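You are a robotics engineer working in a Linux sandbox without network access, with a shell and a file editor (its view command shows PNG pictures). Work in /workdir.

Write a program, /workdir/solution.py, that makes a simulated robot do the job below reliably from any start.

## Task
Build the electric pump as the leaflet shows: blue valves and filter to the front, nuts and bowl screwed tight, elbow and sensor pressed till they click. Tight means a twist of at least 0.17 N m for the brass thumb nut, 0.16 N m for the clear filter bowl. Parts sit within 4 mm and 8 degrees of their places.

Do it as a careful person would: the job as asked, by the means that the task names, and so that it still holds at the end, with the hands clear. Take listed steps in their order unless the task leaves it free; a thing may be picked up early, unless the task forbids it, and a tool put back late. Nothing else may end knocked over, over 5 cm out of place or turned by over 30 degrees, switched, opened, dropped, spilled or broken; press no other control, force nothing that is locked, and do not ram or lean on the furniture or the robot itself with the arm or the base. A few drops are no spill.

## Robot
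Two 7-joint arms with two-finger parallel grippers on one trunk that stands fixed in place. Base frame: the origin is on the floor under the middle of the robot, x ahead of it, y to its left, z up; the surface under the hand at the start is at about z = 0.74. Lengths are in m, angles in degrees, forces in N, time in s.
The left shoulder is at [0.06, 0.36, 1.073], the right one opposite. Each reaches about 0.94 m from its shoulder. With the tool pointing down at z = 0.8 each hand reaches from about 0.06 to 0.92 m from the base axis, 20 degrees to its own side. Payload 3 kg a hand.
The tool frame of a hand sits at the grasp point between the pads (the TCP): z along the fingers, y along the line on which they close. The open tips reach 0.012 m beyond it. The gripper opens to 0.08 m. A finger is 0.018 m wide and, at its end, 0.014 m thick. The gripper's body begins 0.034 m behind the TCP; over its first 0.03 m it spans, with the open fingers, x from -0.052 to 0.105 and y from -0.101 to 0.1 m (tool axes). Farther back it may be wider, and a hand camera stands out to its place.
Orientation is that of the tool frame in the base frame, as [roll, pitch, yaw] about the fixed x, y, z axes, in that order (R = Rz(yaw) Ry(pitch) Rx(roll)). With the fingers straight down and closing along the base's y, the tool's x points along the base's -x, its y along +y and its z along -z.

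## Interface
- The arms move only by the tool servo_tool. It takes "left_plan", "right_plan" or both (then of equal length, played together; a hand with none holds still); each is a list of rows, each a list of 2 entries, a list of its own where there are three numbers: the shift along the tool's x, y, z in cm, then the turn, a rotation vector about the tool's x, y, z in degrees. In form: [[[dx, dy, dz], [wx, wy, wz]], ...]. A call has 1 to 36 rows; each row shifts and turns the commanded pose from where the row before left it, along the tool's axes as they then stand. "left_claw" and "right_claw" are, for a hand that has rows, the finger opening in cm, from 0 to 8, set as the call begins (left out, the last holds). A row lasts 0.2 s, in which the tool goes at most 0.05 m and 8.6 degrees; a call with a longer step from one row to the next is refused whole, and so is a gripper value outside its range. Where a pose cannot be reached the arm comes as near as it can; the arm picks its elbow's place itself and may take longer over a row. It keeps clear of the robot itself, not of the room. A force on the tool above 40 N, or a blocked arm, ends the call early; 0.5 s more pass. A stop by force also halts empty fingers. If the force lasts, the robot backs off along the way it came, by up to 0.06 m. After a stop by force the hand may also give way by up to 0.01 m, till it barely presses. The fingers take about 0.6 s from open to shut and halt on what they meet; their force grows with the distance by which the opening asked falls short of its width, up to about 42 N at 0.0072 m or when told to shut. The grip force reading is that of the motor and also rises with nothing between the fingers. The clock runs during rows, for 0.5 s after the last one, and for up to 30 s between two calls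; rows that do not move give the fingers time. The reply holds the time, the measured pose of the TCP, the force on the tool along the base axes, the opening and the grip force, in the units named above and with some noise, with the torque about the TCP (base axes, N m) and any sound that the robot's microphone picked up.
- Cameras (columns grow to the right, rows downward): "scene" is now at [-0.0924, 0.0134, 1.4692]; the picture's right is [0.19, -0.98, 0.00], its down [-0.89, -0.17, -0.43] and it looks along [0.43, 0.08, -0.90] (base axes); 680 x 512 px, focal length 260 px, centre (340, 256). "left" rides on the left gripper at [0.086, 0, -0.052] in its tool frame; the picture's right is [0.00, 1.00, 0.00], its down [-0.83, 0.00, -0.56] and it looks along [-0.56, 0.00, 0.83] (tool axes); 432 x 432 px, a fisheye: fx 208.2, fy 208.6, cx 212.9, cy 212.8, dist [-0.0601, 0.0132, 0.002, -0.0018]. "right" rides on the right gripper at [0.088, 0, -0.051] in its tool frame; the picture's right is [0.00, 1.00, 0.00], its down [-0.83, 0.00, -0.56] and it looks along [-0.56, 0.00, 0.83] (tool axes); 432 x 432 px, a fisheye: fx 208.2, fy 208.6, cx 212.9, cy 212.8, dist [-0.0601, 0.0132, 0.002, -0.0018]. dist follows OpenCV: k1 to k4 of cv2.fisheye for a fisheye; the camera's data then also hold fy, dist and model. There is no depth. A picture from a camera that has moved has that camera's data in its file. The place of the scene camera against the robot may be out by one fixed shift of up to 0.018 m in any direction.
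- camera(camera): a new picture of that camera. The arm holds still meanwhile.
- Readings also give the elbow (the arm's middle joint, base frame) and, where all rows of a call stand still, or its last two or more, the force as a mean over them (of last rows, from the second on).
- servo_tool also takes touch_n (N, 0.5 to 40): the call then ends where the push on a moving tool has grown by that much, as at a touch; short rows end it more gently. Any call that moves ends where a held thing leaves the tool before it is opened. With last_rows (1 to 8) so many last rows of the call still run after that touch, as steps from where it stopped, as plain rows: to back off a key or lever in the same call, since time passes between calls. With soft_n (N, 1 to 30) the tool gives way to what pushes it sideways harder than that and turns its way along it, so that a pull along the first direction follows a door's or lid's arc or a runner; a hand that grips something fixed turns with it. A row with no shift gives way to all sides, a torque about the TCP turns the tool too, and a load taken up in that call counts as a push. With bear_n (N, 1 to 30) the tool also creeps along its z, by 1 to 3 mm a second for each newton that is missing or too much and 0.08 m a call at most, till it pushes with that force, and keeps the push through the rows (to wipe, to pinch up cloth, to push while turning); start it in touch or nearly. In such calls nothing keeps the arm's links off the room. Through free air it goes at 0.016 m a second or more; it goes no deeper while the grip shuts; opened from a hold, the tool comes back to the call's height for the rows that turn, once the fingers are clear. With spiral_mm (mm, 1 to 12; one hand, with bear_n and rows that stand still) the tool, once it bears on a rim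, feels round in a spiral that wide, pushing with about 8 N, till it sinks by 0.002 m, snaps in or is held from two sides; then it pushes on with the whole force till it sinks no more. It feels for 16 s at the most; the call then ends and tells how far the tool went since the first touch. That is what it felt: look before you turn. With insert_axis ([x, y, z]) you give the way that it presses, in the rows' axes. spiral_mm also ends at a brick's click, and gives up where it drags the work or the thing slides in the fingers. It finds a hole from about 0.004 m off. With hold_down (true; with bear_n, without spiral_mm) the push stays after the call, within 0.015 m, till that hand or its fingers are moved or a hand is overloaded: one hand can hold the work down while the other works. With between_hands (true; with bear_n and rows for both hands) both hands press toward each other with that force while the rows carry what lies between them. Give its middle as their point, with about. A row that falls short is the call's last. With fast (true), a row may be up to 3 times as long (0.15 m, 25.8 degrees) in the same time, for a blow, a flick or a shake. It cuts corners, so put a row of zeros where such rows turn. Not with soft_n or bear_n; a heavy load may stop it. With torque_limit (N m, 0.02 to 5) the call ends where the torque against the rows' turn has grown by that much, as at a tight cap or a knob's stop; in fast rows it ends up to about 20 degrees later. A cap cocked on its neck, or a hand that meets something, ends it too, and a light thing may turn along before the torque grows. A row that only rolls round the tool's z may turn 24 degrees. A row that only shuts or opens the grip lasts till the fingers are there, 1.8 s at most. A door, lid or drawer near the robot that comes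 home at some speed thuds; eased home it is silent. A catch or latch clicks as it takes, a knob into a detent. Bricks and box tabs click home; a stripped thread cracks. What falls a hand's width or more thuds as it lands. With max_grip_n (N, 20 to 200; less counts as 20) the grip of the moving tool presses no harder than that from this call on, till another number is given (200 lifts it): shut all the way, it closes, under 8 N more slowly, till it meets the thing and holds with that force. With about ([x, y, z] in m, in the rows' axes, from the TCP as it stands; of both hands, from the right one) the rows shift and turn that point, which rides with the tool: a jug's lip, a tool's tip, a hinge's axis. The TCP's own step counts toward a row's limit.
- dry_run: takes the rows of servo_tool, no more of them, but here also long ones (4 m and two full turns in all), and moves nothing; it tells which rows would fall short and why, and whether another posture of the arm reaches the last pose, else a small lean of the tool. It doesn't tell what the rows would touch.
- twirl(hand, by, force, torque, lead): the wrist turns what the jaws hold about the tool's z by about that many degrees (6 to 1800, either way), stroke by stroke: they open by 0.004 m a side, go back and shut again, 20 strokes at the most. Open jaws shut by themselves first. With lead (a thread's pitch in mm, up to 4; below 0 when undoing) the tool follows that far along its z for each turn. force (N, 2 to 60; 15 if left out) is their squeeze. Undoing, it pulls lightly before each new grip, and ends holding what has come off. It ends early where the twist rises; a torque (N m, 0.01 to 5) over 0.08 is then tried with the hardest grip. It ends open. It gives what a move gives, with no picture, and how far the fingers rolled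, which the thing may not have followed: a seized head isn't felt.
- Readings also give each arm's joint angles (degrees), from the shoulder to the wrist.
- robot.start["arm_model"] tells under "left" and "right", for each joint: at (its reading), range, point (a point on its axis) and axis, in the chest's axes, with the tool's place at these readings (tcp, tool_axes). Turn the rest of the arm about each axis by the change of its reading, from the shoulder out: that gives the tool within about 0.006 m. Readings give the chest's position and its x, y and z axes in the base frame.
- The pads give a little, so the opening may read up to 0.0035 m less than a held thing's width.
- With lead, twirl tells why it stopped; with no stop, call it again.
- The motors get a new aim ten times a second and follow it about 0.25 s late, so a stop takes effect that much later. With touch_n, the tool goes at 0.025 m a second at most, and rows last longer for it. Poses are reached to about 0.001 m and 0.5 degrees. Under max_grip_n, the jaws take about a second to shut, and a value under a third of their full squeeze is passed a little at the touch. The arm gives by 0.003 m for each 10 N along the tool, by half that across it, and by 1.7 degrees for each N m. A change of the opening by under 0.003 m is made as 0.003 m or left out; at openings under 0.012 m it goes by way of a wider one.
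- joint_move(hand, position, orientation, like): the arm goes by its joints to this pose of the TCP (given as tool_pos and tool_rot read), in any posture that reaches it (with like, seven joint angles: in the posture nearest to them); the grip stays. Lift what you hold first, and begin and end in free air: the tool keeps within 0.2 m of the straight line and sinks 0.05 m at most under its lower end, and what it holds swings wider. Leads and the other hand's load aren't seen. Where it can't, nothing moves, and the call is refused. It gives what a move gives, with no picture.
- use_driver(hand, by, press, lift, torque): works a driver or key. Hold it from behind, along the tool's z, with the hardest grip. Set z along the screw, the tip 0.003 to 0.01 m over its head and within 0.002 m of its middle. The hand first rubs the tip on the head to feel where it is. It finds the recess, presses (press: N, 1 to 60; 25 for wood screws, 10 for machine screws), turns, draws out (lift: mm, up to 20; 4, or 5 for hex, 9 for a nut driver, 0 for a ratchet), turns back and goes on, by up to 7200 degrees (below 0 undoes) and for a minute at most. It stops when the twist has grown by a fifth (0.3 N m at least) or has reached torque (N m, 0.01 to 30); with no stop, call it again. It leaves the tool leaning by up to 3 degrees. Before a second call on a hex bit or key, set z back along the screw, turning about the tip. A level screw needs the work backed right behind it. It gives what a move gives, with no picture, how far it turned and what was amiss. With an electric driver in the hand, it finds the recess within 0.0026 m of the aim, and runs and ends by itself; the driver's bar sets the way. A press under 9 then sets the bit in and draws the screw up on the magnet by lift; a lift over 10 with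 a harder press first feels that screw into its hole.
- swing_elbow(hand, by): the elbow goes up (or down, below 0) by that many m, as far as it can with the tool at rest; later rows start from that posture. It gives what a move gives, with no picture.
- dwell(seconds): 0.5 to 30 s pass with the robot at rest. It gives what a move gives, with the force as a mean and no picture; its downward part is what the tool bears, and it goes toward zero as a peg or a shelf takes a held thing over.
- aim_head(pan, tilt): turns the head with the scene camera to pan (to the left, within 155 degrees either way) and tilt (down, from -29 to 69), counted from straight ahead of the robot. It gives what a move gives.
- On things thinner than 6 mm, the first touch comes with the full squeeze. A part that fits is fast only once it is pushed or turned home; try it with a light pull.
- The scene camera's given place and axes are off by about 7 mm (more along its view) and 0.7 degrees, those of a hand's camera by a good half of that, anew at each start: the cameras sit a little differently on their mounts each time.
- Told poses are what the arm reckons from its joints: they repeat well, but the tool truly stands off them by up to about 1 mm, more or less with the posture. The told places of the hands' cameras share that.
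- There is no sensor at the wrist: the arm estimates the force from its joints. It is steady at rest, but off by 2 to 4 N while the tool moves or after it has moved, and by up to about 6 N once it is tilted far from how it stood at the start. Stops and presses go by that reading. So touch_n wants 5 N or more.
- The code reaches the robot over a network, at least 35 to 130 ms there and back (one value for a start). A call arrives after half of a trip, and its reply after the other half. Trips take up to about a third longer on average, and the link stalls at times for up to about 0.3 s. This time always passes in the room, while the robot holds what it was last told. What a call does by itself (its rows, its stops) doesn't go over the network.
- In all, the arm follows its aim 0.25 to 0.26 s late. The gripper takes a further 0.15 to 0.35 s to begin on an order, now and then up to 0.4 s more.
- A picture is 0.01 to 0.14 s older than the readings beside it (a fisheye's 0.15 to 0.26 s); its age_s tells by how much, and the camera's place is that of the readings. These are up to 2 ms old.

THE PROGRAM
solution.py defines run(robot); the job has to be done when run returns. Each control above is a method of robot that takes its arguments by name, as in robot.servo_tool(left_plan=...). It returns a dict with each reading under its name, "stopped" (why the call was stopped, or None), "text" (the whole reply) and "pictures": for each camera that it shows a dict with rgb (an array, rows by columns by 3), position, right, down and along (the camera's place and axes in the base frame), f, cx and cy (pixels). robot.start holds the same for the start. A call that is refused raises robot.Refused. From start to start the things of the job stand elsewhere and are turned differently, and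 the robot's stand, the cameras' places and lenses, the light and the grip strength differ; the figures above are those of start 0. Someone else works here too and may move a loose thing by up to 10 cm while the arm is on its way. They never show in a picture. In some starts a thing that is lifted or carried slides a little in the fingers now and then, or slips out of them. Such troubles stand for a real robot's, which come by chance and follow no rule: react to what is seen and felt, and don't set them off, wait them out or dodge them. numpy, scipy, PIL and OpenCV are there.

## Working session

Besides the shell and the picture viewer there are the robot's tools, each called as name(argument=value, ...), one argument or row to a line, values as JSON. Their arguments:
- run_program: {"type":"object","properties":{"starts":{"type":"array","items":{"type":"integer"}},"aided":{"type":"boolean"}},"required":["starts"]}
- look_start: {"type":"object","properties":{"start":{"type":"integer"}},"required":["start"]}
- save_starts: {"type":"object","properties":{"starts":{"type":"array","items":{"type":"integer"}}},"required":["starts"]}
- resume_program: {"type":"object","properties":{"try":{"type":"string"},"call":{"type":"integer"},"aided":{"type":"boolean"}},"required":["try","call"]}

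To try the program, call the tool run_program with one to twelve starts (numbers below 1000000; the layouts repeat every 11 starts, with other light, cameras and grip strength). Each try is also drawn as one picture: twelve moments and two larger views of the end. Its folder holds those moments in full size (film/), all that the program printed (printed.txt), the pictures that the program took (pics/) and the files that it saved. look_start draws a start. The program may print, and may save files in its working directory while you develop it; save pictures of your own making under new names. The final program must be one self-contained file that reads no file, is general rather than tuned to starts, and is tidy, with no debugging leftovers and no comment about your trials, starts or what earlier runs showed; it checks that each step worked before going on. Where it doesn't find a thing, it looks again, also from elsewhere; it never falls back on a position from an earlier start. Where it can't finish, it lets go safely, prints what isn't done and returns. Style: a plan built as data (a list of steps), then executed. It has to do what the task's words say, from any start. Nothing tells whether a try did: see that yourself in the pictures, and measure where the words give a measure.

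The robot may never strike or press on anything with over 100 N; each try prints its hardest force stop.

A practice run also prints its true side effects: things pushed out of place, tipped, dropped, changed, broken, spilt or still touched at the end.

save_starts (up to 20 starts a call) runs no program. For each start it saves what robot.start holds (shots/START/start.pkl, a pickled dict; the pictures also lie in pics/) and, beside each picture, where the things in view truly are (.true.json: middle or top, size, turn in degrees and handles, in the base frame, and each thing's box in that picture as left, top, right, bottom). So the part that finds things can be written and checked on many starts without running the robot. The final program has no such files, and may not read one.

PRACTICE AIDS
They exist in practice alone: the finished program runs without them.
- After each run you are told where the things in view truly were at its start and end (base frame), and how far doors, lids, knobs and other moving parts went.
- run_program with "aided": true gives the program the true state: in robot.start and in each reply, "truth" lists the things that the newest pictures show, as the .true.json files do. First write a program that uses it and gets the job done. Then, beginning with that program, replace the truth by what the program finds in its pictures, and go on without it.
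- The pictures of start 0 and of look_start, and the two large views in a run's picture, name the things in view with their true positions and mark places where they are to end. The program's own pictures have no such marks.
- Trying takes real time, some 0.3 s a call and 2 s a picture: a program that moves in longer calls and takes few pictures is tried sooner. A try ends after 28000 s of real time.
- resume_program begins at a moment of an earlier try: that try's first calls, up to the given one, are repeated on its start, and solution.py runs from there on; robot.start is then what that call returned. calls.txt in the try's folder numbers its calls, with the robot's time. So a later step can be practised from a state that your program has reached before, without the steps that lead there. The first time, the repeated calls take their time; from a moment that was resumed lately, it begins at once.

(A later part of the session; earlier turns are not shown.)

```bash
cd /workdir; cat src/a_geometry.py src/b_models.py src/d_room.py
```

```text
"""Builds the electric pump of the leaflet.

Lengths are in mm and angles in degrees; a pose is a 4 x 4 matrix in the base frame unless
its name says otherwise.  Every part is described by a few solids.  The same description is
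used to find the part in pictures, to choose a grasp and to keep the hands clear of it.
"""
import collections
import contextlib
import copy
import functools
import itertools
from dataclasses import dataclass, field, replace

import cv2
import numpy as np
from scipy.spatial.transform import Rotation


# ---------------------------------------------------------------- poses

X, Y, Z = np.eye(3)
DOWN = np.diag([-1.0, 1.0, -1.0, 1.0])


class Trouble(Exception):
    """Something did not go as it should."""


def unit(v):
    return v / np.maximum(np.linalg.norm(v, axis=-1, keepdims=True), 1e-9)


def shift(*v):
    m = np.eye(4)
    m[:3, 3] = np.ravel(v)
    return m


def turn(axis, angle=1.0):
    m = np.eye(4)
    m[:3, :3] = cv2.Rodrigues(np.radians(np.asarray(axis, float) * angle))[0]
    return m


def inverse(m):
    return np.linalg.inv(m)


def apply(m, points):
    return np.asarray(points) @ m[:3, :3].T + m[:3, 3]


def rotvec(m):
    return Rotation.from_matrix(m[:3, :3]).as_rotvec(degrees=True)


def angle_between(a, b):
    return np.degrees(np.arctan2(np.linalg.norm(np.cross(a, b), axis=-1), (a * b).sum(-1)))


def heading(v):
    return np.degrees(np.arctan2(v[1], v[0]))


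def raised(pose, height):
    return shift(0, 0, height) @ pose


def swing(a, b):
    """The shortest rotation that takes direction a to direction b."""
    axis = np.cross(a, b)
    return turn(unit(axis) if np.linalg.norm(axis) > 1e-6 else X, angle_between(a, b))


def nudge(pose, x, pivot):
    """The pose shifted by x[:3] and turned by x[3:] about the pivot."""
    return shift(pivot + x[:3]) @ turn(x[3:]) @ shift(-pivot) @ pose


def distance(a, b):
    return float(np.linalg.norm(a[:3, 3] - b[:3, 3]))


def swerve(a, b):
    """The angle by which two poses are turned against each other."""
    return float(np.linalg.norm(rotvec(inverse(a) @ b)))


# ---------------------------------------------------------------- shapes

def spaced(length, step):
    n = max(1, round(length / step))
    return (np.arange(n) + 0.5) / n


def passing(points, rays, centre, radius):
    """The numbers of the rays that come within the radius of the centre."""
    way = centre - points
    along = np.maximum(np.einsum("ij,ij->i", way, rays), 0)
    return np.flatnonzero(np.einsum("ij,ij->i", way, way) - along ** 2 < radius ** 2)


class Solid:
    """A convex prism along the z of its frame.

    It keeps its planes, samples of its edges (point, direction, the two faces' normals,
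    crease) and samples of its skin (point, normal).  Without height it is a painted patch
    or the mouth of a hole on the face of another solid.  Only a firm one bears a part.
    """

    def __init__(self, outline, z0, z1, paint, frame=None, step=2.0, lines="bts", firm=True):
        self.paint, self.patch, self.step, self.firm = paint, z0 == z1, step, firm
        frame = np.eye(4) if frame is None else frame
        low, high = (np.c_[outline, np.full(len(outline), z)] for z in (z0, z1))
        sides = np.roll(low, -1, 0) - low
        normals = unit(np.cross(sides, Z))
        planes = np.c_[np.vstack([normals, Z, -Z]), np.r_[(normals * low).sum(1), z1, -z0]]
        edges, skin = [np.zeros((0, 13))], [np.zeros((0, 6))]

        def add(target, points, *rest):
            target.append(np.c_[points, np.tile(np.hstack(rest), (len(points), 1))])

        levels = np.outer(spaced(z1 - z0, step), Z * (z1 - z0))
        for i, (side, normal) in enumerate(zip(sides, normals)):
            along = np.outer(spaced(np.linalg.norm(side), step), side)
            if "t" in lines:
                add(edges, high[i] + along, unit(side), Z if self.patch else normal, Z, 1)
            if self.patch:
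                continue
            if "b" in lines:
                add(edges, low[i] + along, unit(side), normal, -Z, 1)
            if "s" in lines:
                add(edges, low[i] + levels, Z, normals[i - 1], normal, normal @ normals[i - 1] < 0.8)
            add(skin, (low[i] + along[:, None] + levels).reshape(-1, 3), normal)
        span = np.ptp(outline, axis=0)
        grid = np.stack(np.meshgrid(*(spaced(s, step) * s for s in span)), -1).reshape(-1, 2) + outline.min(0)
        grid = grid[(grid @ planes[:-2, :2].T < planes[:-2, 3]).all(1)]
        if not self.patch:
            add(skin, np.c_[grid, np.full(len(grid), z1)], Z)
            add(skin, np.c_[grid, np.full(len(grid), z0)], -Z)
        r = frame[:3, :3].T
        edges, skin = np.vstack(edges), np.vstack(skin)
        self.edges = np.c_[apply(frame, edges[:, :3]), edges[:, 3:6] @ r, edges[:, 6:9] @ r,
                           edges[:, 9:12] @ r, edges[:, 12]]
        self.skin = np.c_[apply(frame, skin[:, :3]), skin[:, 3:] @ r]
        self.corners = apply(frame, np.vstack([low, high]))
        self.normals = planes[:, :3] @ r
        self.offsets = planes[:, 3] + self.normals @ frame[:3, 3]
        self.centre = (self.corners.min(0) + self.corners.max(0)) / 2
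        self.radius = np.linalg.norm(self.corners - self.centre, axis=1).max()

    def gap(self, points):
        """How far the points lie outside the solid; below zero inside."""
        return (points @ self.normals.T - self.offsets).max(-1)

    def crosses(self, points, rays):
        """Which of the rays that leave the points pass through the solid."""
        near = passing(points, rays, self.centre, self.radius)
        hit = np.zeros(len(points), bool)
        if len(near):
            rate = rays[near] @ self.normals.T + 1e-9
            t = (self.offsets - 0.05 - points[near] @ self.normals.T) / rate
            hit[near] = np.where(rate > 0, t, 1e9).min(1) - np.where(rate < 0, t, 0).max(1, initial=0) > 0.4
        return hit


def cylinder(radius, z0, z1, paint, at=(0, 0), **more):
    n = int(np.clip(radius * 2.5, 16, 40))
    a = spaced(n, 1) * 2 * np.pi
    return Solid(np.c_[np.cos(a), np.sin(a)] * radius + at, z0, z1, paint, **more)


def block(length, width, z0, z1, paint, at=(0, 0), corner=0, **more):
    outline = []
    for k, signs in enumerate([(1, 1), (-1, 1), (-1, -1), (1, -1)]):
        for a in np.radians(90 * k + (np.linspace(0, 90, 5) if corner else np.zeros(1))):
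            outline.append(signs * (np.array([length, width]) / 2 - corner) + corner * np.array([np.cos(a), np.sin(a)]))
    return Solid(np.array(outline) + at, z0, z1, paint, **more)


def disc(radius, z, paint=None, at=(0, 0), under=False):
    """A round patch facing up, or down if under; without paint, a hole."""
    frame = shift(*at, z) @ turn(X, 180 * under)
    return cylinder(radius, 0, 0, paint, frame=frame)


def bore(radius, z0, z1, at=(0, 0)):
    return [disc(radius, z0, at=at, under=True), disc(radius, z1, at=at)]


class Shape:
    """Solids and patches that move as one."""

    def __init__(self, *pieces):
        self.pieces = pieces
        self.solids = [s for s in pieces if not s.patch]
        self.edges = np.vstack([s.edges for s in pieces])
        skin = np.vstack([s.skin for s in self.solids])
        paint = np.concatenate([np.full(len(s.skin), s.paint, object) for s in self.solids])
        outside = np.all([s.gap(skin[:, :3] + 0.2 * skin[:, 3:]) > 0 for s in self.solids], axis=0)
        for s in pieces:
            if s.patch:
                paint[s.gap(skin[:, :3]) < 0.05] = s.paint
        self.corners = np.vstack([s.corners for s in self.solids if s.firm])
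        self.low, self.high = self.corners.min(0), self.corners.max(0)
        random = np.random.default_rng(0)
        areas = np.concatenate([np.full(len(s.skin), s.step ** 2) for s in self.solids])
        order = np.argsort(random.exponential(1 / areas))
        painted = order[(outside & np.array([p in PAINTS for p in paint]))[order]][:400]
        self.skin = skin[painted]
        self.paint = np.array([PAINTS.index(p) for p in paint[painted]], int)
        self.few_edges = random.permutation(self.edges)[:400]
        self.centre = (self.low + self.high) / 2
        self.radius = np.linalg.norm(self.corners - self.centre, axis=1).max()

    def hides(self, points, eye):
        rays = unit(eye - points)
        hit = np.zeros(len(points), bool)
        near = passing(points, rays, self.centre, self.radius)
        for solid in self.solids if len(near) else ():
            hit[near] |= solid.crosses(points[near], rays[near])
        return hit

    def edges_seen(self, eye, few=False):
        e = self.few_edges if few else self.edges
        ray = eye - e[:, :3]
        first, second = (e[:, 6:9] * ray).sum(1) > 0, (e[:, 9:12] * ray).sum(1) > 0
        e = e[(first ^ second) | (first & second & (e[:, 12] > 0))]
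        return e[~self.hides(e[:, :3], eye)]

    def skin_seen(self, eye):
        """Points seen on the skin, their paints and how squarely they face the eye."""
        facing = (unit(eye - self.skin[:, :3]) * self.skin[:, 3:]).sum(1)
        keep = np.flatnonzero(facing > 0.15)
        keep = keep[~self.hides(self.skin[keep, :3], eye)]
        return self.skin[keep, :3], self.paint[keep], facing[keep]

    def halo(self, eye, width):
        """Points that are seen just outside the outline."""
        e = self.few_edges
        ray = unit(eye - e[:, :3])
        rim = np.flatnonzero(((e[:, 6:9] * ray).sum(1) > 0) ^ ((e[:, 9:12] * ray).sum(1) > 0))
        across = unit(np.cross(e[rim, 3:6], ray[rim]))
        points = e[rim, :3] + width * across * np.sign((across * (e[rim, 6:9] + e[rim, 9:12])).sum(1, keepdims=True))
        return points[~self.hides(points - 2 * self.radius * ray[rim], eye)]

    def meets(self, points):
        points = points[((points > self.low) & (points < self.high)).all(1)]
        return len(points) > 0 and any(s.gap(points).min() < 0 for s in self.solids)


# ---------------------------------------------------------------- the kit

# How the materials look: mean, spread and correlation of lightness, redness and blueness (log scale).
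COLOURS = [
    ("wood", (4.38, 0.36, -0.47), (0.241, 0.036, 0.057), (-0.2, 0.2, -0.6)),
    ("wood", (4.73, 0.33, -0.41), (0.166, 0.034, 0.046), (0.0, 0.0, -0.3)),
    ("mat", (4.79, -0.16, -0.12), (0.223, 0.022, 0.018), (0.0, -0.1, 0.1)),
    ("brass", (4.36, 0.25, -0.81), (0.306, 0.115, 0.229), (-0.3, 0.4, -0.8)),
    ("brass", (5.00, 0.16, -0.64), (0.231, 0.107, 0.209), (-0.3, 0.2, -0.9)),
    ("orange", (4.42, 0.61, -0.76), (0.286, 0.084, 0.181), (-0.3, 0.4, -0.8)),
    ("orange", (4.86, 0.54, -0.52), (0.180, 0.060, 0.090), (-0.3, 0.5, -0.5)),
    ("steel", (4.64, 0.09, -0.10), (0.267, 0.033, 0.039), (-0.2, 0.4, -0.5)),
    ("grey", (4.28, 0.12, -0.12), (0.377, 0.076, 0.081), (-0.5, 0.5, -0.9)),
    ("grey", (4.54, 0.04, -0.05), (0.226, 0.022, 0.024), (0.0, 0.1, -0.1)),
    ("black", (3.59, 0.07, -0.07), (0.235, 0.033, 0.029), (-0.1, 0.1, 0.2)),
    ("black", (3.61, 0.02, -0.14), (0.429, 0.132, 0.075), (-0.5, 0.2, -0.7)),
    ("cream", (4.96, 0.13, -0.29), (0.242, 0.025, 0.031), (-0.1, 0.3, -0.2)),
    ("cream", (4.60, 0.18, -0.31), (0.393, 0.074, 0.097), (-0.5, 0.6, -0.7)),
    ("white", (5.00, 0.04, -0.10), (0.315, 0.054, 0.029), (0.4, 0.3, -0.1)),
    ("clear", (4.91, -0.02, -0.06), (0.191, 0.044, 0.040), (0.0, 0.1, -0.7)),
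    ("clear", (4.70, -0.05, -0.08), (0.258, 0.037, 0.029), (0.4, 0.5, 0.4)),
    ("blue", (4.28, -0.32, 0.40), (0.342, 0.101, 0.072), (0.7, -0.3, -0.7)),
    ("blue", (4.36, -0.24, 0.18), (0.331, 0.063, 0.105), (0.5, -0.3, -0.7)),
    ("red", (4.24, 0.86, -0.14), (0.335, 0.133, 0.047), (-0.4, 0.5, -0.1)),
    ("red", (4.34, 0.42, -0.13), (0.350, 0.215, 0.031), (-0.3, 0.4, -0.3)),
    ("green", (4.23, -0.59, -0.53), (0.297, 0.146, 0.118), (0.5, 0.2, 0.7)),
    ("board", (4.59, 0.19, -0.31), (0.307, 0.044, 0.059), (-0.4, 0.3, -0.8)),
    ("motor", (3.96, -0.19, 0.12), (0.283, 0.095, 0.081), (-0.1, 0.4, -0.8)),
    ("gauze", (4.49, -0.07, -0.12), (0.258, 0.043, 0.032), (0.4, 0.3, 0.3)),
    ("chrome", (4.67, 0.25, -0.12), (0.275, 0.112, 0.049), (-0.3, 0.5, -0.6)),
    ("chrome", (4.24, 0.33, -0.33), (0.286, 0.052, 0.119), (-0.3, 0.6, -0.6)),
    ("seal", (4.69, 0.31, -0.11), (0.274, 0.089, 0.050), (-0.6, 0.6, -0.7)),
    ("paper", (4.92, 0.09, -0.13), (0.301, 0.031, 0.040), (-0.3, 0.4, -0.5)),
]
PAINTS = list(dict.fromkeys(row[0] for row in COLOURS))
BACKGROUND = {"wood": 0.4, "mat": 0.25, "paper": 0.06}

STUDS = [(-42, 0), (42, 0)]
SIDEWAYS = turn(Y, 90)


@dataclass(frozen=True)
class Hold:
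    """Where the pads may close on a part: a stretch of its z, seen along the closing line."""
    width: float
    z: tuple
    at: tuple = (0, 0)
    closing: tuple = None
    length: float = 0
    cost: float = 0


@dataclass(frozen=True, eq=False)
class Kind:
    """A kind of part.  Its z points up as it sits in the pump, with the foot at zero."""
    name: str
    shape: Shape
    paints: tuple
    holds: tuple
    rests: tuple
    turns: int = 0
    two_faced: bool = False


def slab(height, paint):
    return [block(104, 56, 0, height, paint, corner=6, step=3)] + [d for at in STUDS for d in bore(3.3, 0, height, at)]


def tilts(*angles):
    return tuple((a, 0) for a in angles)


def valve(paint):
    shape = Shape(cylinder(3.4, 0, 6.4, paint, step=1.2), cylinder(7.6, 6.4, 8.4, paint, step=1.2),
                  cylinder(6.2, 8.4, 16.6, paint, step=1.2))
    return Kind(paint + " valve", shape, (paint,), (Hold(12.4, (8.4, 16.6)), Hold(15.2, (6.4, 8.4), cost=5)), tilts(0, 101, 180, 57))


HUB = Kind("hub", Shape(cylinder(13.2, 0, 2.8, "brass"), cylinder(10.4, 2.8, 16.5, "brass"), *bore(4.4, 0, 16.5)),
           ("brass",), (Hold(20.8, (4, 16.5)),), tilts(0, 101, 180, 30))
BEARING = Kind("bearing", Shape(cylinder(17.5, 0, 10.8, "chrome", step=1.5),
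                                *[disc(r, z, paint, under=z == 0) for z in (0, 10.8)
                                  for r, paint in ((15.4, "seal"), (13.3, "chrome"), (11, None))]),
               ("seal", "chrome"), (Hold(35, (0, 10.8)),), tilts(0, 90, 20), two_faced=True)
HOUSING = Kind("housing", Shape(*slab(19.7, "grey"), *bore(19.7, 0, 19.7)),
               ("grey",), (Hold(56, (0, 19.7), closing=(90,), length=90),), tilts(0, 90), 2, True)
DIAPHRAGM = Kind("diaphragm", Shape(*slab(4.8, "black"), *bore(8.4, 0, 4.8, (-16, 0)), *bore(8.4, 0, 4.8, (16, 0))),
                 ("black",), (Hold(56, (0, 4.8), closing=(90,), length=90),), tilts(0), 2, True)
PISTON = Kind("piston", Shape(cylinder(7.6, 0, 5, "orange"), cylinder(11.9, 5, 14.6, "orange")),
              ("orange",), (Hold(24, (5, 14.6)),), tilts(0, 90, 180, 49, 20))
PLATE = Kind("valve plate", Shape(*slab(17.8, "cream"),
                                  *[disc(r, 17.8, paint, (x, y)) for x in (-16, 16)
                                    for y, ring in ((-12, "blue"), (12, "red")) for r, paint in ((9, ring), (3.5, None))],
                                  *[disc(13, 0, at=(x, 0), under=True) for x in (-16, 16)]),
             ("cream", "blue", "red"), (Hold(56, (0, 17.8), closing=(90,), length=90),), tilts(0, 180, 90, -90), 1)
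BLUE_VALVE, RED_VALVE = valve("blue"), valve("red")
BARB = shift(0, -48, 10) @ inverse(SIDEWAYS)
HEAD = Kind("pump head", Shape(*slab(19.8, "black"), cylinder(11, 19.8, 26.8, "black"), disc(6.3, 26.8),
                               cylinder(14, 0, 27.4, "black", (0, 41)), disc(13.9, 27.4, "red", (0, 41)),
                               disc(9.3, 27.4, None, (0, 41)),
                               cylinder(21.3, 0, 23, "black", (0, -48)), cylinder(17.2, 23, 31.3, "black", (0, -48)),
                               disc(13.3, 31.3, at=(0, -48)),
                               cylinder(7, 21.5, 26, "blue", frame=BARB), cylinder(5, 26, 41.5, "black", frame=BARB)),
            ("black",), (Hold(56, (0, 19.8), (36, 0), (90,), 20),), tilts(0, 177), 1)
NUT = Kind("thumb nut", Shape(cylinder(7.3, 0, 5, "brass"), cylinder(12.5, 5, 14.6, "brass"), *bore(3.2, 0, 14.6)),
           ("brass",), (Hold(25, (5, 14.6)),), tilts(0, 90, 180, 44, 20))
FILTER = Kind("filter", Shape(cylinder(12.8, 0, 35.8, "gauze"),
                              *[disc(r, z, paint, under=z == 0) for z in (0, 35.8)
                                for r, paint in ((12.75, "white"), (10.4, None))]),
              ("white", "gauze"), (Hold(25, (16, 35.8)), Hold(25, (8, 28), cost=1)), tilts(0, 90), two_faced=True)
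BOWL = Kind("bowl", Shape(cylinder(21.3, 0, 8, "gauze"), cylinder(21.5, 8, 35.3, "clear", lines="ts"), disc(18, 0, under=True)),
            ("clear",), (Hold(43, (16, 35.3)), Hold(43, (9, 27), cost=1)), tilts(0, 90, 180))
SPOUT = shift(0, 0, 30.5) @ SIDEWAYS
ELBOW = Kind("elbow", Shape(cylinder(7.5, 0, 14, "white"), cylinder(11.1, 14, 38.8, "white"),
                            cylinder(7, 12, 16, "red", frame=SPOUT), cylinder(5.5, 16, 32, "white", frame=SPOUT)),
             ("white",), (Hold(22.2, (14, 38.8), closing=(90, 75, 105)), Hold(43, (26, 35), (10.5, 0), (0,), cost=2),
                          Hold(22.2, (14, 23), closing=(0,), cost=3)), ((0, 0), (90, 10), (-90, 10), (180, 0)), 1)
SENSOR = Kind("sensor", Shape(cylinder(5.7, 0, 8, "brass"), cylinder(12.9, 8, 27.5, "green"),
                              *[block(5, 0.8, 27.5, 34, "brass", (0, y), step=0.6, lines="ts", firm=False) for y in (-5, 5)]),
              ("green",), (Hold(26, (8, 27.5), closing=tuple(range(0, 180, 30))),),
              ((0, 0), (90, 0), (90, 45), (90, 90), (90, 135), (180, 0), (42, 0), (42, 90)), 2)


# ---------------------------------------------------------------- the work place

# The motor stand.  Its frame is the pump's: origin on the motor plate, x to the right, y to the back.
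STAND = Shape(block(103, 55.5, -4, 0, "steel", step=3), cylinder(3.8, 0, 14, "steel", lines="s"),
              *[cylinder(2.8, 0, 79.5, "steel", at, lines="s") for at in STUDS],
              cylinder(30, -80, -4, "motor", step=4, lines="bs"), block(140, 84, -100, -80, "board", step=4),
              *[disc(4, -80, "steel", (x, y)) for x in (-60, 60) for y in (-32, 32)])
STAND_HEIGHT = 101
TABLE_HEIGHT = 740
MAT_SIZE = (270, 310)
MAT_HEIGHT = 8
CUPS = [(7, 8, (x, -120)) for x in (-100, -45, 10, 65)] + [(11.5, 15, (100, -60)), (9, 8, (100, 5))]
CUP_FLOOR, RAILS = MAT_HEIGHT + 1.5, (-60, 110, MAT_HEIGHT + 8)
MAT = Shape(block(*MAT_SIZE, 0, MAT_HEIGHT, "mat", step=8, lines="t"),
            *[cylinder(r, MAT_HEIGHT, MAT_HEIGHT + h, None, at, lines="") for r, h, at in CUPS],
            *[block(4, 60, MAT_HEIGHT, MAT_HEIGHT + 8, None, (x, 110), lines="") for x in (-90, -30)])
LEAFLET = Shape(block(428, 303, -2, 0, "paper", (0, 151.5), frame=turn(X, 60), step=8, lines="t"))
LEAFLET_ROOM = Shape(*[block(440, 204 - 5 * k, 0, 8.7 * (k + 1), None, (0, 98 + 2.5 * k), step=200) for k in range(32)])


def finger_pads(opening):
    return Shape(*[block(16.6, 8.15, -7, 8.3, "black", (0, side * (opening / 2 + 4)), step=1.2) for side in (1, -1)])


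@functools.cache
def hand_screen(opening):
    """What a hand hides from its own camera."""
    parts = [block(length, outer - inner, z0, z1, None, (0, side * (opening + inner + outer) / 2), step=50)
             for length, inner, outer, z0, z1 in ((18, 0, 15, -8, 9.5), (22, 3, 26, -36, -8)) for side in (1, -1)]
    return Shape(*parts, block(40, 210, -120, -33, None, step=50))


# ---------------------------------------------------------------- room for the hands

def loft(step, *sections):
    """Points on the skin of a body that runs through rectangles (z, x0, x1, y0, y1)."""
    def through(a, b):
        return np.linspace(a, b, int(np.ceil((b - a) / step)) + 1)

    sections, points = np.array(sections, float), []
    levels = through(sections[0, 0], sections[-1, 0])
    for z in levels:
        x0, x1, y0, y1 = (np.interp(z, sections[:, 0], column) for column in sections.T[1:])
        points += [(x, y, z) for x in through(x0, x1) for y in through(y0, y1)
                   if z in levels[[0, -1]] or x in (x0, x1) or y in (y0, y1)]
    return np.array(points)


def tube(radius, a, b):
    """Points on the skin of a cylinder between two points."""
    way = np.subtract(b, a)
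    skin = cylinder(radius, 0, np.linalg.norm(way), None, step=10, lines="bt")
    return apply(shift(a) @ swing(Z, way), np.vstack([skin.skin[:, :3], skin.edges[:, :3]]))


FINGER_TIP, PAD_MIDDLE, PAD_HALF, WIDEST = 12.2, 3, 8.5, 80
FINGER = loft(3, (-34, -10.5, 10.5, 6, 25), (-21, -10, 10, 4, 24.5), (-5, -9, 9, 0, 14.3), (FINGER_TIP, -9, 9, 0, 14))
PALM = np.vstack([loft(5, (-105, -23, 23, -104, 104), (-72, -21, 21, -104, 104), (-61, -19, 19, -102, 102),
                       (-38, -18, 18, -101, 101), (-34, -16, 16, -100, 100)),
                  loft(5, (-105, -32, 32, -65, 65), (-80, -30, 30, -45, 45), (-72, -25, 25, -45, 45)),
                  loft(8, (-142, -24, 24, 40, 95), (-105, -24, 24, 40, 95)),
                  loft(5, (-88, -53, -22, -17.5, 17.5), (-44.5, -53, -22, -17.5, 17.5)),
                  loft(5, (-105, 32, 109, -15, 15), (-80, 32, 109, -15, 15), (-73, 58, 108, -15, 15),
                       (-59, 76, 107, -15, 15), (-50, 88, 104, -15, 15))])
WRIST = np.vstack([tube(46, (88, 0, -82), (88, 0, 106)), tube(50, (0, -48, 0), (0, 124, 0))])
SLEEVE = np.vstack([tube(40, (0, 84, 0), (-220, 50, 0)), tube(56, (-150, 0, 0), (-400, 0, 0))])


def fingers(opening):
    return np.vstack([(FINGER + (0, opening / 2, 0)) * (1, side, 1) for side in (1, -1)])


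def hand(*openings):
    return np.vstack([PALM] + [fingers(min(opening, WIDEST)) for opening in openings])


def outposts(opening):
    """A few outer points of the hand, for a quick first test."""
    tips = [(x, side * (opening / 2 + y), z) for x in (-9, 9) for y in (0, 14) for z in (-6, FINGER_TIP) for side in (1, -1)]
    palm = [(x, y, z) for x, z in ((-16, -34), (16, -34), (-19, -61), (19, -61)) for y in range(-100, 101, 40)]
    return np.array(tips + palm + [(x, y, z) for x, z in ((-53, -44.5), (-42, -44.5), (106, -50)) for y in (-17, 17)], float)


# The table's front edge, the walls and the place of the other kit, in the pump's frame.
TABLE_FRONT, BACK_WALL = -195, 252
FURNITURE = Shape(block(1400, 40, -STAND_HEIGHT, 900, None, (0, BACK_WALL + 20), step=500),
                  block(40, 600, -STAND_HEIGHT, 900, None, (-615, 0), step=500),
                  block(200, 600, -STAND_HEIGHT, 30, None, (660, 100), step=500))


class Terrain:
    """A height map of the bench.  What is clear of it stays clear on the way straight up."""

    CORNER, SIZE = np.array([-620, -260]), np.array([1320, 540])
    MARGINS = (1, 2, 3, 5, 8, 14)

    def __init__(self, pump, things):
        self.frame = shift(*-self.CORNER, pump[2, 3]) @ inverse(pump)
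        self.table = pump[2, 3] - STAND_HEIGHT
        tops = []
        for shape, pose in [(FURNITURE, pump)] + things:
            for solid in shape.solids:
                corners = apply(self.frame @ pose, solid.corners)
                tops.append((corners[:, 2].max(), corners[:, :2]))
        heights = np.full(self.SIZE[::-1], self.table, np.float32)
        heights[:TABLE_FRONT - self.CORNER[1]] -= 30
        for top, outline in sorted(tops, key=lambda t: t[0]):
            cv2.fillConvexPoly(heights, cv2.convexHull(np.rint(outline * 16).astype(np.int32)), float(top), shift=4)
        self.maps = {0: heights}
        for margin in range(1, self.MARGINS[-1] + 1):
            heights = cv2.dilate(heights, cv2.getStructuringElement(cv2.MORPH_CROSS if margin % 2 else cv2.MORPH_RECT, (3, 3)))
            if margin in self.MARGINS:
                self.maps[margin] = heights

    def cell(self, points):
        cell = np.clip(points[..., :2] + 0.5, 0, self.SIZE - 1).astype(int)
        return cell[..., 1], cell[..., 0]

    def over(self, points, margin):
        """How high points in the map's frame are above all that lies within the margin of them."""
        return points[..., 2] - self.maps[margin][self.cell(points)]

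    def height(self, points, margin=0):
        """The height of the map at the points."""
        return self.maps[margin][self.cell(apply(self.frame, points))]

    def level_radius(self, points):
        """How far round the points the map stays at one height."""
        level = cv2.morphologyEx(self.maps[0], cv2.MORPH_GRADIENT, np.ones((3, 3))) < 1
        return cv2.distanceTransform(np.uint8(level), cv2.DIST_L2, 3)[self.cell(apply(self.frame, points))]

    def room(self, points, pose=np.eye(4)):
        """The widest margin that all the points keep."""
        points = apply(self.frame @ pose, points)
        for margin in self.MARGINS[::-1]:
            points = points[self.over(points, margin) < margin]
            if not len(points):
                return margin
        return 0

    def hits(self, points, pose):
        return self.over(apply(self.frame @ pose, points), 0).min() < -1

    def may_fit(self, points, poses):
        poses = (self.frame @ poses).astype(np.float32)
        points = points.astype(np.float32) @ poses[:, :3, :3].transpose(0, 2, 1) + poses[:, None, :3, 3]
        return self.over(points, 1).min(1) >= 1
```

```bash
cd /workdir; cat src/f_grasp.py src/g_bench.py
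```

```text
# ---------------------------------------------------------------- choosing a grasp

@dataclass(frozen=True)
class Grips:
    """The ways to hold a kind of part: tool poses in the part's frame, widths and costs."""
    poses: np.ndarray
    widths: np.ndarray
    costs: np.ndarray


@functools.cache
def grips_of(kind):
    poses, widths, costs = [], [], []
    for hold in kind.holds:
        low, high = hold.z
        line = np.linspace(low, high, 25)
        spots = np.array([(x, 0, z) for z in line for x in np.linspace(-0.5, 0.5, 31 if hold.length else 1) * hold.length])
        heights = np.linspace(low - 4, high + 5.5, min(14, int(high - low + 9.5) + 1))
        asides = (0, -10, 10, -22, 22, -36, 36) if hold.length > 50 else (0, -3, 3, -6, 6, -7.5, 7.5)
        closings = [c + half for c in hold.closing for half in (0, 180)] if hold.closing else [90]
        for closing in closings:
            frame = shift(*hold.at, 0) @ turn(Z, closing - 90)
            near = np.vstack([fingers(hold.width + 0.6), PALM[::5]])
            for height, aside, tilt in itertools.product(heights, asides, range(-180, 180, 10)):
                pad = shift(aside, 0, height) @ turn(Y, tilt) @ DOWN
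                touched = spots[np.abs(apply(inverse(pad), spots)).max(1) < PAD_HALF]
                overlap = np.ptp(touched[:, 2]) if len(touched) else 0
                pose = frame @ pad @ shift(0, 0, -PAD_MIDDLE)
                if overlap >= min(4.5, 0.55 * (high - low)) and not kind.shape.meets(apply(pose, near)):
                    poses.append(pose)
                    widths.append(hold.width)
                    costs.append(hold.cost + 0.35 * max(0, min(high - low, 11) - overlap) + abs(aside) * (0.1 if hold.length > 50 else 0.27)
                                 + 0.05 * abs(height - (low + high) / 2) + 0.01 * abs(closing - closings[0]) % 1.8)
    return Grips(np.array(poses), np.array(widths), np.array(costs))


def likenesses(kind, pose):
    """The poses that look the same as this one."""
    if kind.turns:
        spins = np.arange(kind.turns) * 360 / kind.turns
    else:
        spins = heading(pose[2, :2]) + np.arange(0, 360, 10)
    same = [pose @ turn(Z, spin) for spin in spins]
    if kind.two_faced:
        same += [p @ shift(kind.shape.centre) @ turn(X, 180) @ shift(-kind.shape.centre) for p in same]
    return np.array(same)


def nearest_likeness(kind, pose, other):
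    """Of the poses that look like the first, the one that is turned least against the other."""
    same = likenesses(kind, pose)
    best = same[(same[:, :3, :3] * other[:3, :3]).sum((1, 2)).argmax()]
    return best if kind.turns else best @ turn(Z, heading((inverse(best) @ other)[:3, 0]))


STEEPEST = 90
TAKING_GAP, LEAVING_GAP, TWIRLING_GAP = 6, 4, 16
HOVER = 55


class Station:
    """What it costs an arm to have a part in its fingers at one place, for every grip.

    A quick estimate is made for all grips at once; the room for the whole hand is only
    measured for those that come into question.  Where the part is to be screwed on by the
    length of a thread, the tool has to stand on its axis and needs room all round.
    """

    def __init__(self, arm, grips, poses, terrain, gap=TAKING_GAP, lift=HOVER, extra=0, thread=0):
        self.arm, self.grips, self.poses, self.terrain, self.gap, self.thread = arm, grips, poses, terrain, gap, thread
        self.known = {}
        self.costs = np.full((len(grips.costs), len(poses)), np.inf)
        downward = -grips.poses[:, :3, 2] @ poses[:, 2, :3].T
        slant = np.abs(grips.poses[:, :3, 1] @ poses[:, 2, :3].T)
        allowed = (downward >= np.cos(np.radians(3 if thread else STEEPEST + 1))) & (slant < 0.25)
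        if thread:
            allowed &= np.linalg.norm(grips.poses[:, :2, 3], axis=1, keepdims=True) < 2.5
        for width in np.unique(grips.widths):
            g, p = np.nonzero(allowed & (grips.widths == width)[:, None])
            tools = poses[p] @ grips.poses[g]
            keep = terrain.may_fit(outposts(width + gap), tools)
            g, p, tools = g[keep], p[keep], tools[keep]
            slack = np.min([arm.slack(raised(tools, up)) for up in (0, lift / 2, lift)], axis=0)
            lean = np.degrees(np.arccos(np.minimum(downward[g, p], 1)))
            cost = lean / 30 + (lean / 35) ** 2 + 10 * slant[g, p] + 0.1 * np.maximum(0, 15 - slack)
            self.costs[g, p] = np.where(slack > 0, cost, np.inf)
        self.costs += extra

    def best(self, grip):
        """The cost and the part's pose for the best use of a grip."""
        if grip not in self.known:
            best = np.inf, None
            width = self.grips.widths[grip]
            points = hand(width, width + self.gap)
            if self.thread:
                sweep = [apply(shift(0, 0, self.thread) @ turn(Z, spin), fingers(width + TWIRLING_GAP)) for spin in range(0, 180, 20)]
                points = np.vstack([points, *sweep])
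            for p in np.argsort(self.costs[grip]):
                if self.costs[grip, p] >= best[0]:
                    break
                tool = self.poses[p] @ self.grips.poses[grip]
                room = min(self.terrain.room(points, tool), self.terrain.room(PALM, tool) - 1)
                arm_room = self.terrain.room(self.arm.links(tool)) if room > 0 else 0
                if arm_room >= ARM_ROOM:
                    cost = self.costs[grip, p] + 2.5 / room + 4 / self.terrain.room(PALM, tool) + 28 / arm_room - 2
                    best = min(best, (cost, self.poses[p]), key=lambda b: b[0])
            self.known[grip] = best
        return self.known[grip]


@dataclass
class Transfer:
    """One arm takes a part that has the pose start and lets go of it at the pose end, which may be the seat of a step."""
    cost: float
    arm: Arm
    grip: np.ndarray
    width: float
    start: np.ndarray
    end: np.ndarray
    step: object = None


def link(sources, targets, limit=np.inf, step=None):
    """The best transfer under the limit between the stations, which are listed arm by arm, or None."""
    grips, best = sources[0].grips, None
    bounds = np.array([grips.costs + a.costs.min(1) + b.costs.min(1) + 1 for a, b in zip(sources, targets)])
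    for side, grip in zip(*np.unravel_index(np.argsort(bounds, axis=None), bounds.shape)):
        source, target = sources[side], targets[side]
        if bounds[side, grip] >= limit:
            break
        taking, start = source.best(grip)
        if grips.costs[grip] + taking + target.costs[grip].min() < limit:
            leaving, end = target.best(grip)
            cost = grips.costs[grip] + taking + leaving
            if cost < limit:
                limit, best = cost, Transfer(cost, source.arm, grips.poses[grip], grips.widths[grip], start, end, step)
    return best


@dataclass
class Slide:
    """One arm sets a fingertip on a part and draws it along the way."""
    cost: float
    arm: Arm
    tool: np.ndarray
    way: np.ndarray


def fingertip_on(points, angles):
    """Poses of the open hand, tilted, slanted and spun by the angles, whose lowest corner rests on the points."""
    tools = np.tile(np.eye(4), (len(points), 1, 1))
    tools[:, :3, :3] = Rotation.from_euler("yxz", angles, degrees=True).as_matrix() @ DOWN[:3, :3]
    corners = np.array([(x, y, FINGER_TIP) for x in (-8, 8) for y in (-53, 53)])
    lowest = corners[(tools[:, 2, :3] @ corners.T).argmin(1)]
    tools[:, :3, 3] = points - np.einsum("nij,nj->ni", tools[:, :3, :3], lowest)
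    return tools


def find_slide(arm, part, way, terrain):
    """The best slide along the way that a random search turns up, or None."""
    shape, random = part.kind.shape, np.random.default_rng(0)
    skin = apply(part.pose, shape.skin[:, :3])
    depth = np.min([s.gap(apply(inverse(part.pose), skin - 4 * Z)) for s in shape.solids], axis=0)
    top = skin[skin[:, 2] > skin[:, 2].max() - 3]
    top = top[np.argsort(depth[skin[:, 2] > skin[:, 2].max() - 3] + 0.02 * np.linalg.norm(top - part.centre, axis=1))]
    top, points, found = top[:max(1, len(top) // 2)], hand(WIDEST), []
    stops = [shift(way * t) for t in np.linspace(0, 1, 2 + int(np.linalg.norm(way) / 15))]
    angles = random.uniform((-50, -40, 0), (50, 40, 360), (30000, 3))
    for spread in (6, 3, 1.5, 0):
        touched = top[random.integers(len(top), size=len(angles))]
        tools = fingertip_on(touched, angles)
        slack = np.min([arm.slack(move @ tools) for move in (stops[0], stops[-1], shift(0, 0, HOVER))], axis=0)
        costs = (np.hypot(*angles.T[:2]) / 12 + 0.1 * np.maximum(0, 15 - slack)
                 + 4 * np.linalg.norm((touched - part.centre)[:, :2], axis=1) / shape.radius)
        order = np.argsort(costs)[slack[np.argsort(costs)] > 0]
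        for move in (stops[0], stops[-1]):
            order = order[terrain.may_fit(outposts(WIDEST), move @ tools[order])]
        for i in np.r_[order[:100], random.permutation(order[100:])[:300]]:
            room = terrain.MARGINS[-1]
            for tool in (move @ tools[i] for move in stops):
                room = min(room, terrain.room(points, tool) + 2) if room > 2 else room
                room = min(room, terrain.room(arm.links(tool))) if room > 2 else room
            found.append((costs[i] + 60 / (room + 0.1), room, angles[i], tools[i]))
        found = sorted(found, key=lambda f: f[0])[:20]
        if not found:
            return None
        angles = np.repeat([f[2] for f in found], 100, axis=0) + random.normal(0, spread, (100 * len(found), 3))
    return next((Slide(cost, arm, tool, way) for cost, room, _, tool in found if room >= ARM_ROOM), None)


# ---------------------------------------------------------------- what is known of the bench

class Bench:
    """The places of the furnishings and of the parts, as far as they have been seen."""

    def __init__(self, pump, mat, kit):
        self.pump, self.mat, self.mat_home, self.leaflets = pump, mat, mat, []
        self.kit = collections.Counter(kit)
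        self.loose, self.built, self.refuted = [], [], []

    def missing(self):
        return self.kit - collections.Counter(p.kind for p in self.loose + self.built)

    def things(self, *but):
        return [(STAND, self.pump), (MAT, self.mat)] + [p.thing for p in self.loose + self.built if p not in but]

    def terrain(self, *but):
        return Terrain(self.pump, self.things(*but) + [(LEAFLET_ROOM, pose) for pose in self.leaflets])

    def on_mat(self, part):
        return (np.abs(apply(inverse(self.mat), part.centre)[:2]) < np.divide(MAT_SIZE, 2)).all()

    def with_mat(self, pose):
        """The bench after the mat has gone to the pose with all that lies on it."""
        bench, move = copy.copy(self), pose @ inverse(self.mat)
        bench.mat, bench.loose = pose, [replace(p, pose=move @ p.pose) if self.on_mat(p) else p for p in self.loose]
        return bench

    def screens(self, place=None, but=None):
        """The things that may hide something near the place."""
        things = self.things(but) + [(LEAFLET, pose) for pose in self.leaflets]
        return [(shape, pose) for shape, pose in things
                if place is None or np.linalg.norm(apply(pose, shape.centre) - place) < shape.radius + 110]

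    def surfaces(self, places):
        """The tops on which a part may lie, from the table up: their heights and how far inside them the places are."""
        stack = max([self.pump[2, 3]] + [p.pose[2, 3] + p.kind.holds[0].z[1] for p in self.built if p.kind.holds[0].length])
        tops = [(raised(self.pump, -STAND_HEIGHT), (1e4, 1e4)), (raised(self.mat, MAT_HEIGHT), MAT_SIZE),
                (self.mat @ shift(RAILS), (16, 16)), (raised(self.pump, -80), (140, 84)),
                (raised(self.pump, stack - self.pump[2, 3]), (104, 56))]
        return [(top[2, 3], (np.divide(size, 2) - np.abs(apply(inverse(top), places)[..., :2])).min(-1)) for top, size in tops]

    def levels(self, place):
        """The heights on which a part at the place may rest."""
        if any(np.linalg.norm(apply(inverse(self.mat), place)[:2] - at) < 6 for _, _, at in CUPS):
            return [self.mat[2, 3] + CUP_FLOOR]
        levels = []
        for height, inside in self.surfaces(place):
            if inside > -12:
                levels = [*levels, height] if inside < 12 else [height]
        return levels

    def cells(self):
        """A grid of places on the bench's surfaces, and which of them the walls and leaflets leave free."""
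        grid = np.meshgrid(np.arange(-560, 560, CELL), np.arange(TABLE_FRONT - 5, BACK_WALL, CELL), [0])
        cells = apply(self.pump, np.stack(grid, -1)[:, :, 0])
        for height, inside in self.surfaces(cells):
            cells[inside > 0, 2] = height
        bare = Terrain(self.pump, [(LEAFLET_ROOM, pose) for pose in self.leaflets])
        return cells, bare.height(cells, 3) < bare.table + 1

    def review(self, pictures, part, closely=False):
        """Looks for a loose part where it was last seen, and forgets it if it is not there."""
        screens = self.screens(part.centre, part)
        views = best_views(pictures, part.centre, screens, 4)
        if not views:
            return
        now = settle(views, part.kind, part.pose, screens)
        if closely or now.score < FAIR:
            anew = identify(views, part.kind, part.centre, self.levels(part.centre), screens)
            now = anew if anew.score > now.score - 0.04 else now
        rivals = {p.kind for p in self.loose if p.kind.paints == part.kind.paints} - {part.kind} if closely else ()
        for kind in rivals:
            if identify(views, kind, part.centre, self.levels(part.centre), screens).score > now.score + 0.05:
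                self.loose = [p for p in self.loose if p.kind is not kind or p.score > PLAIN]
                now.score = 0
        if now.score < POOR:
            self.forget(part)
        elif closely or len(views) > 1:
            part.pose, part.score = now.pose, now.score

    def forget(self, part):
        self.loose.remove(part)
        self.refuted.append(part)

    def update(self, pictures, focus=None, reach=np.inf, done=None):
        """Checks the loose parts within reach of the focus against the pictures and finds the missing ones there."""
        focus = self.pump[:3, 3] if focus is None else focus
        for part in [p for p in self.loose if p is not done and np.linalg.norm((p.centre - focus)[:2]) < 0.7 * reach]:
            self.review(pictures, part)
        for large in (True, False):
            wanted = {kind: n for kind, n in self.missing().items() if (kind.shape.radius > 40) == large}
            if wanted:
                cells, usable = self.cells()
                usable &= np.linalg.norm((cells - focus)[..., :2], axis=-1) < reach
                if large or not self.built:
                    usable &= cells[..., 2] < self.pump[2, 3] - 1
                self.detect(pictures, wanted, cells, usable, FAINT if reach > 300 else FAIR)

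    def vacant(self, kind, place):
        column = place + np.outer(range(2, 30, 4), Z)
        return (not any(p.kind.shape.meets(apply(inverse(p.pose), column)) for p in self.loose + self.built)
                and not any(p.kind is kind and np.linalg.norm((p.centre - place)[:2]) < 8 for p in self.refuted))

    def detect(self, pictures, wanted, cells, usable, least):
        """Adds to the loose parts the best matches for the wanted kinds (with their numbers) on the usable cells."""
        guesses = []
        for kind, places in likely_places(pictures, wanted, cells, usable, self.screens()).items():
            rivals = sum(n for other, n in wanted.items() if other.paints[0] == kind.paints[0])
            places = list(itertools.islice((p for p in places if self.vacant(kind, p[1])), rivals + 2))
            for merit, place in places:
                screens = self.screens(place)
                views = best_views(pictures, place + Z * 17, screens, 4)
                if views and merit > 0.3 * places[:rivals][-1][0]:
                    part = identify(views, kind, place, self.levels(place), screens)
                    if POOR < part.score < PLAIN and np.linalg.norm((part.centre - place)[:2]) > 0.3 * kind.shape.radius + 3:
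                        part = better(part, identify(views, kind, part.centre, self.levels(part.centre), screens))
                    guesses.append(part)
        for part in sorted(guesses, key=lambda p: -p.score):
            if part.score > least and self.missing()[part.kind] and not any(overlap(part, p) for p in self.loose + self.built):
                self.loose.append(part)

    def spots(self, terrain, kind, arms, count):
        """Free level places on which to set a part down, those first that the arms reach best."""
        cells, usable = self.cells()
        places = cells[::4, ::4][usable[::4, ::4]]
        room = terrain.level_radius(places) - kind.shape.radius
        far = np.max([np.linalg.norm((places - arm.shoulder)[:, :2], axis=1) for arm in arms], axis=0)
        merit = np.minimum(room, 55) - 0.3 * np.maximum(far - 680, 0) - 0.02 * np.linalg.norm(places - self.pump[:3, 3], axis=1)
        merit[(room < 6) | (np.abs(terrain.height(places) - places[:, 2]) > 1)] = -np.inf
        for _ in range(count):
            if merit.max() > -np.inf:
                place = places[merit.argmax()]
                merit[np.linalg.norm(places - place, axis=1) < 70] = -np.inf
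                yield place
```

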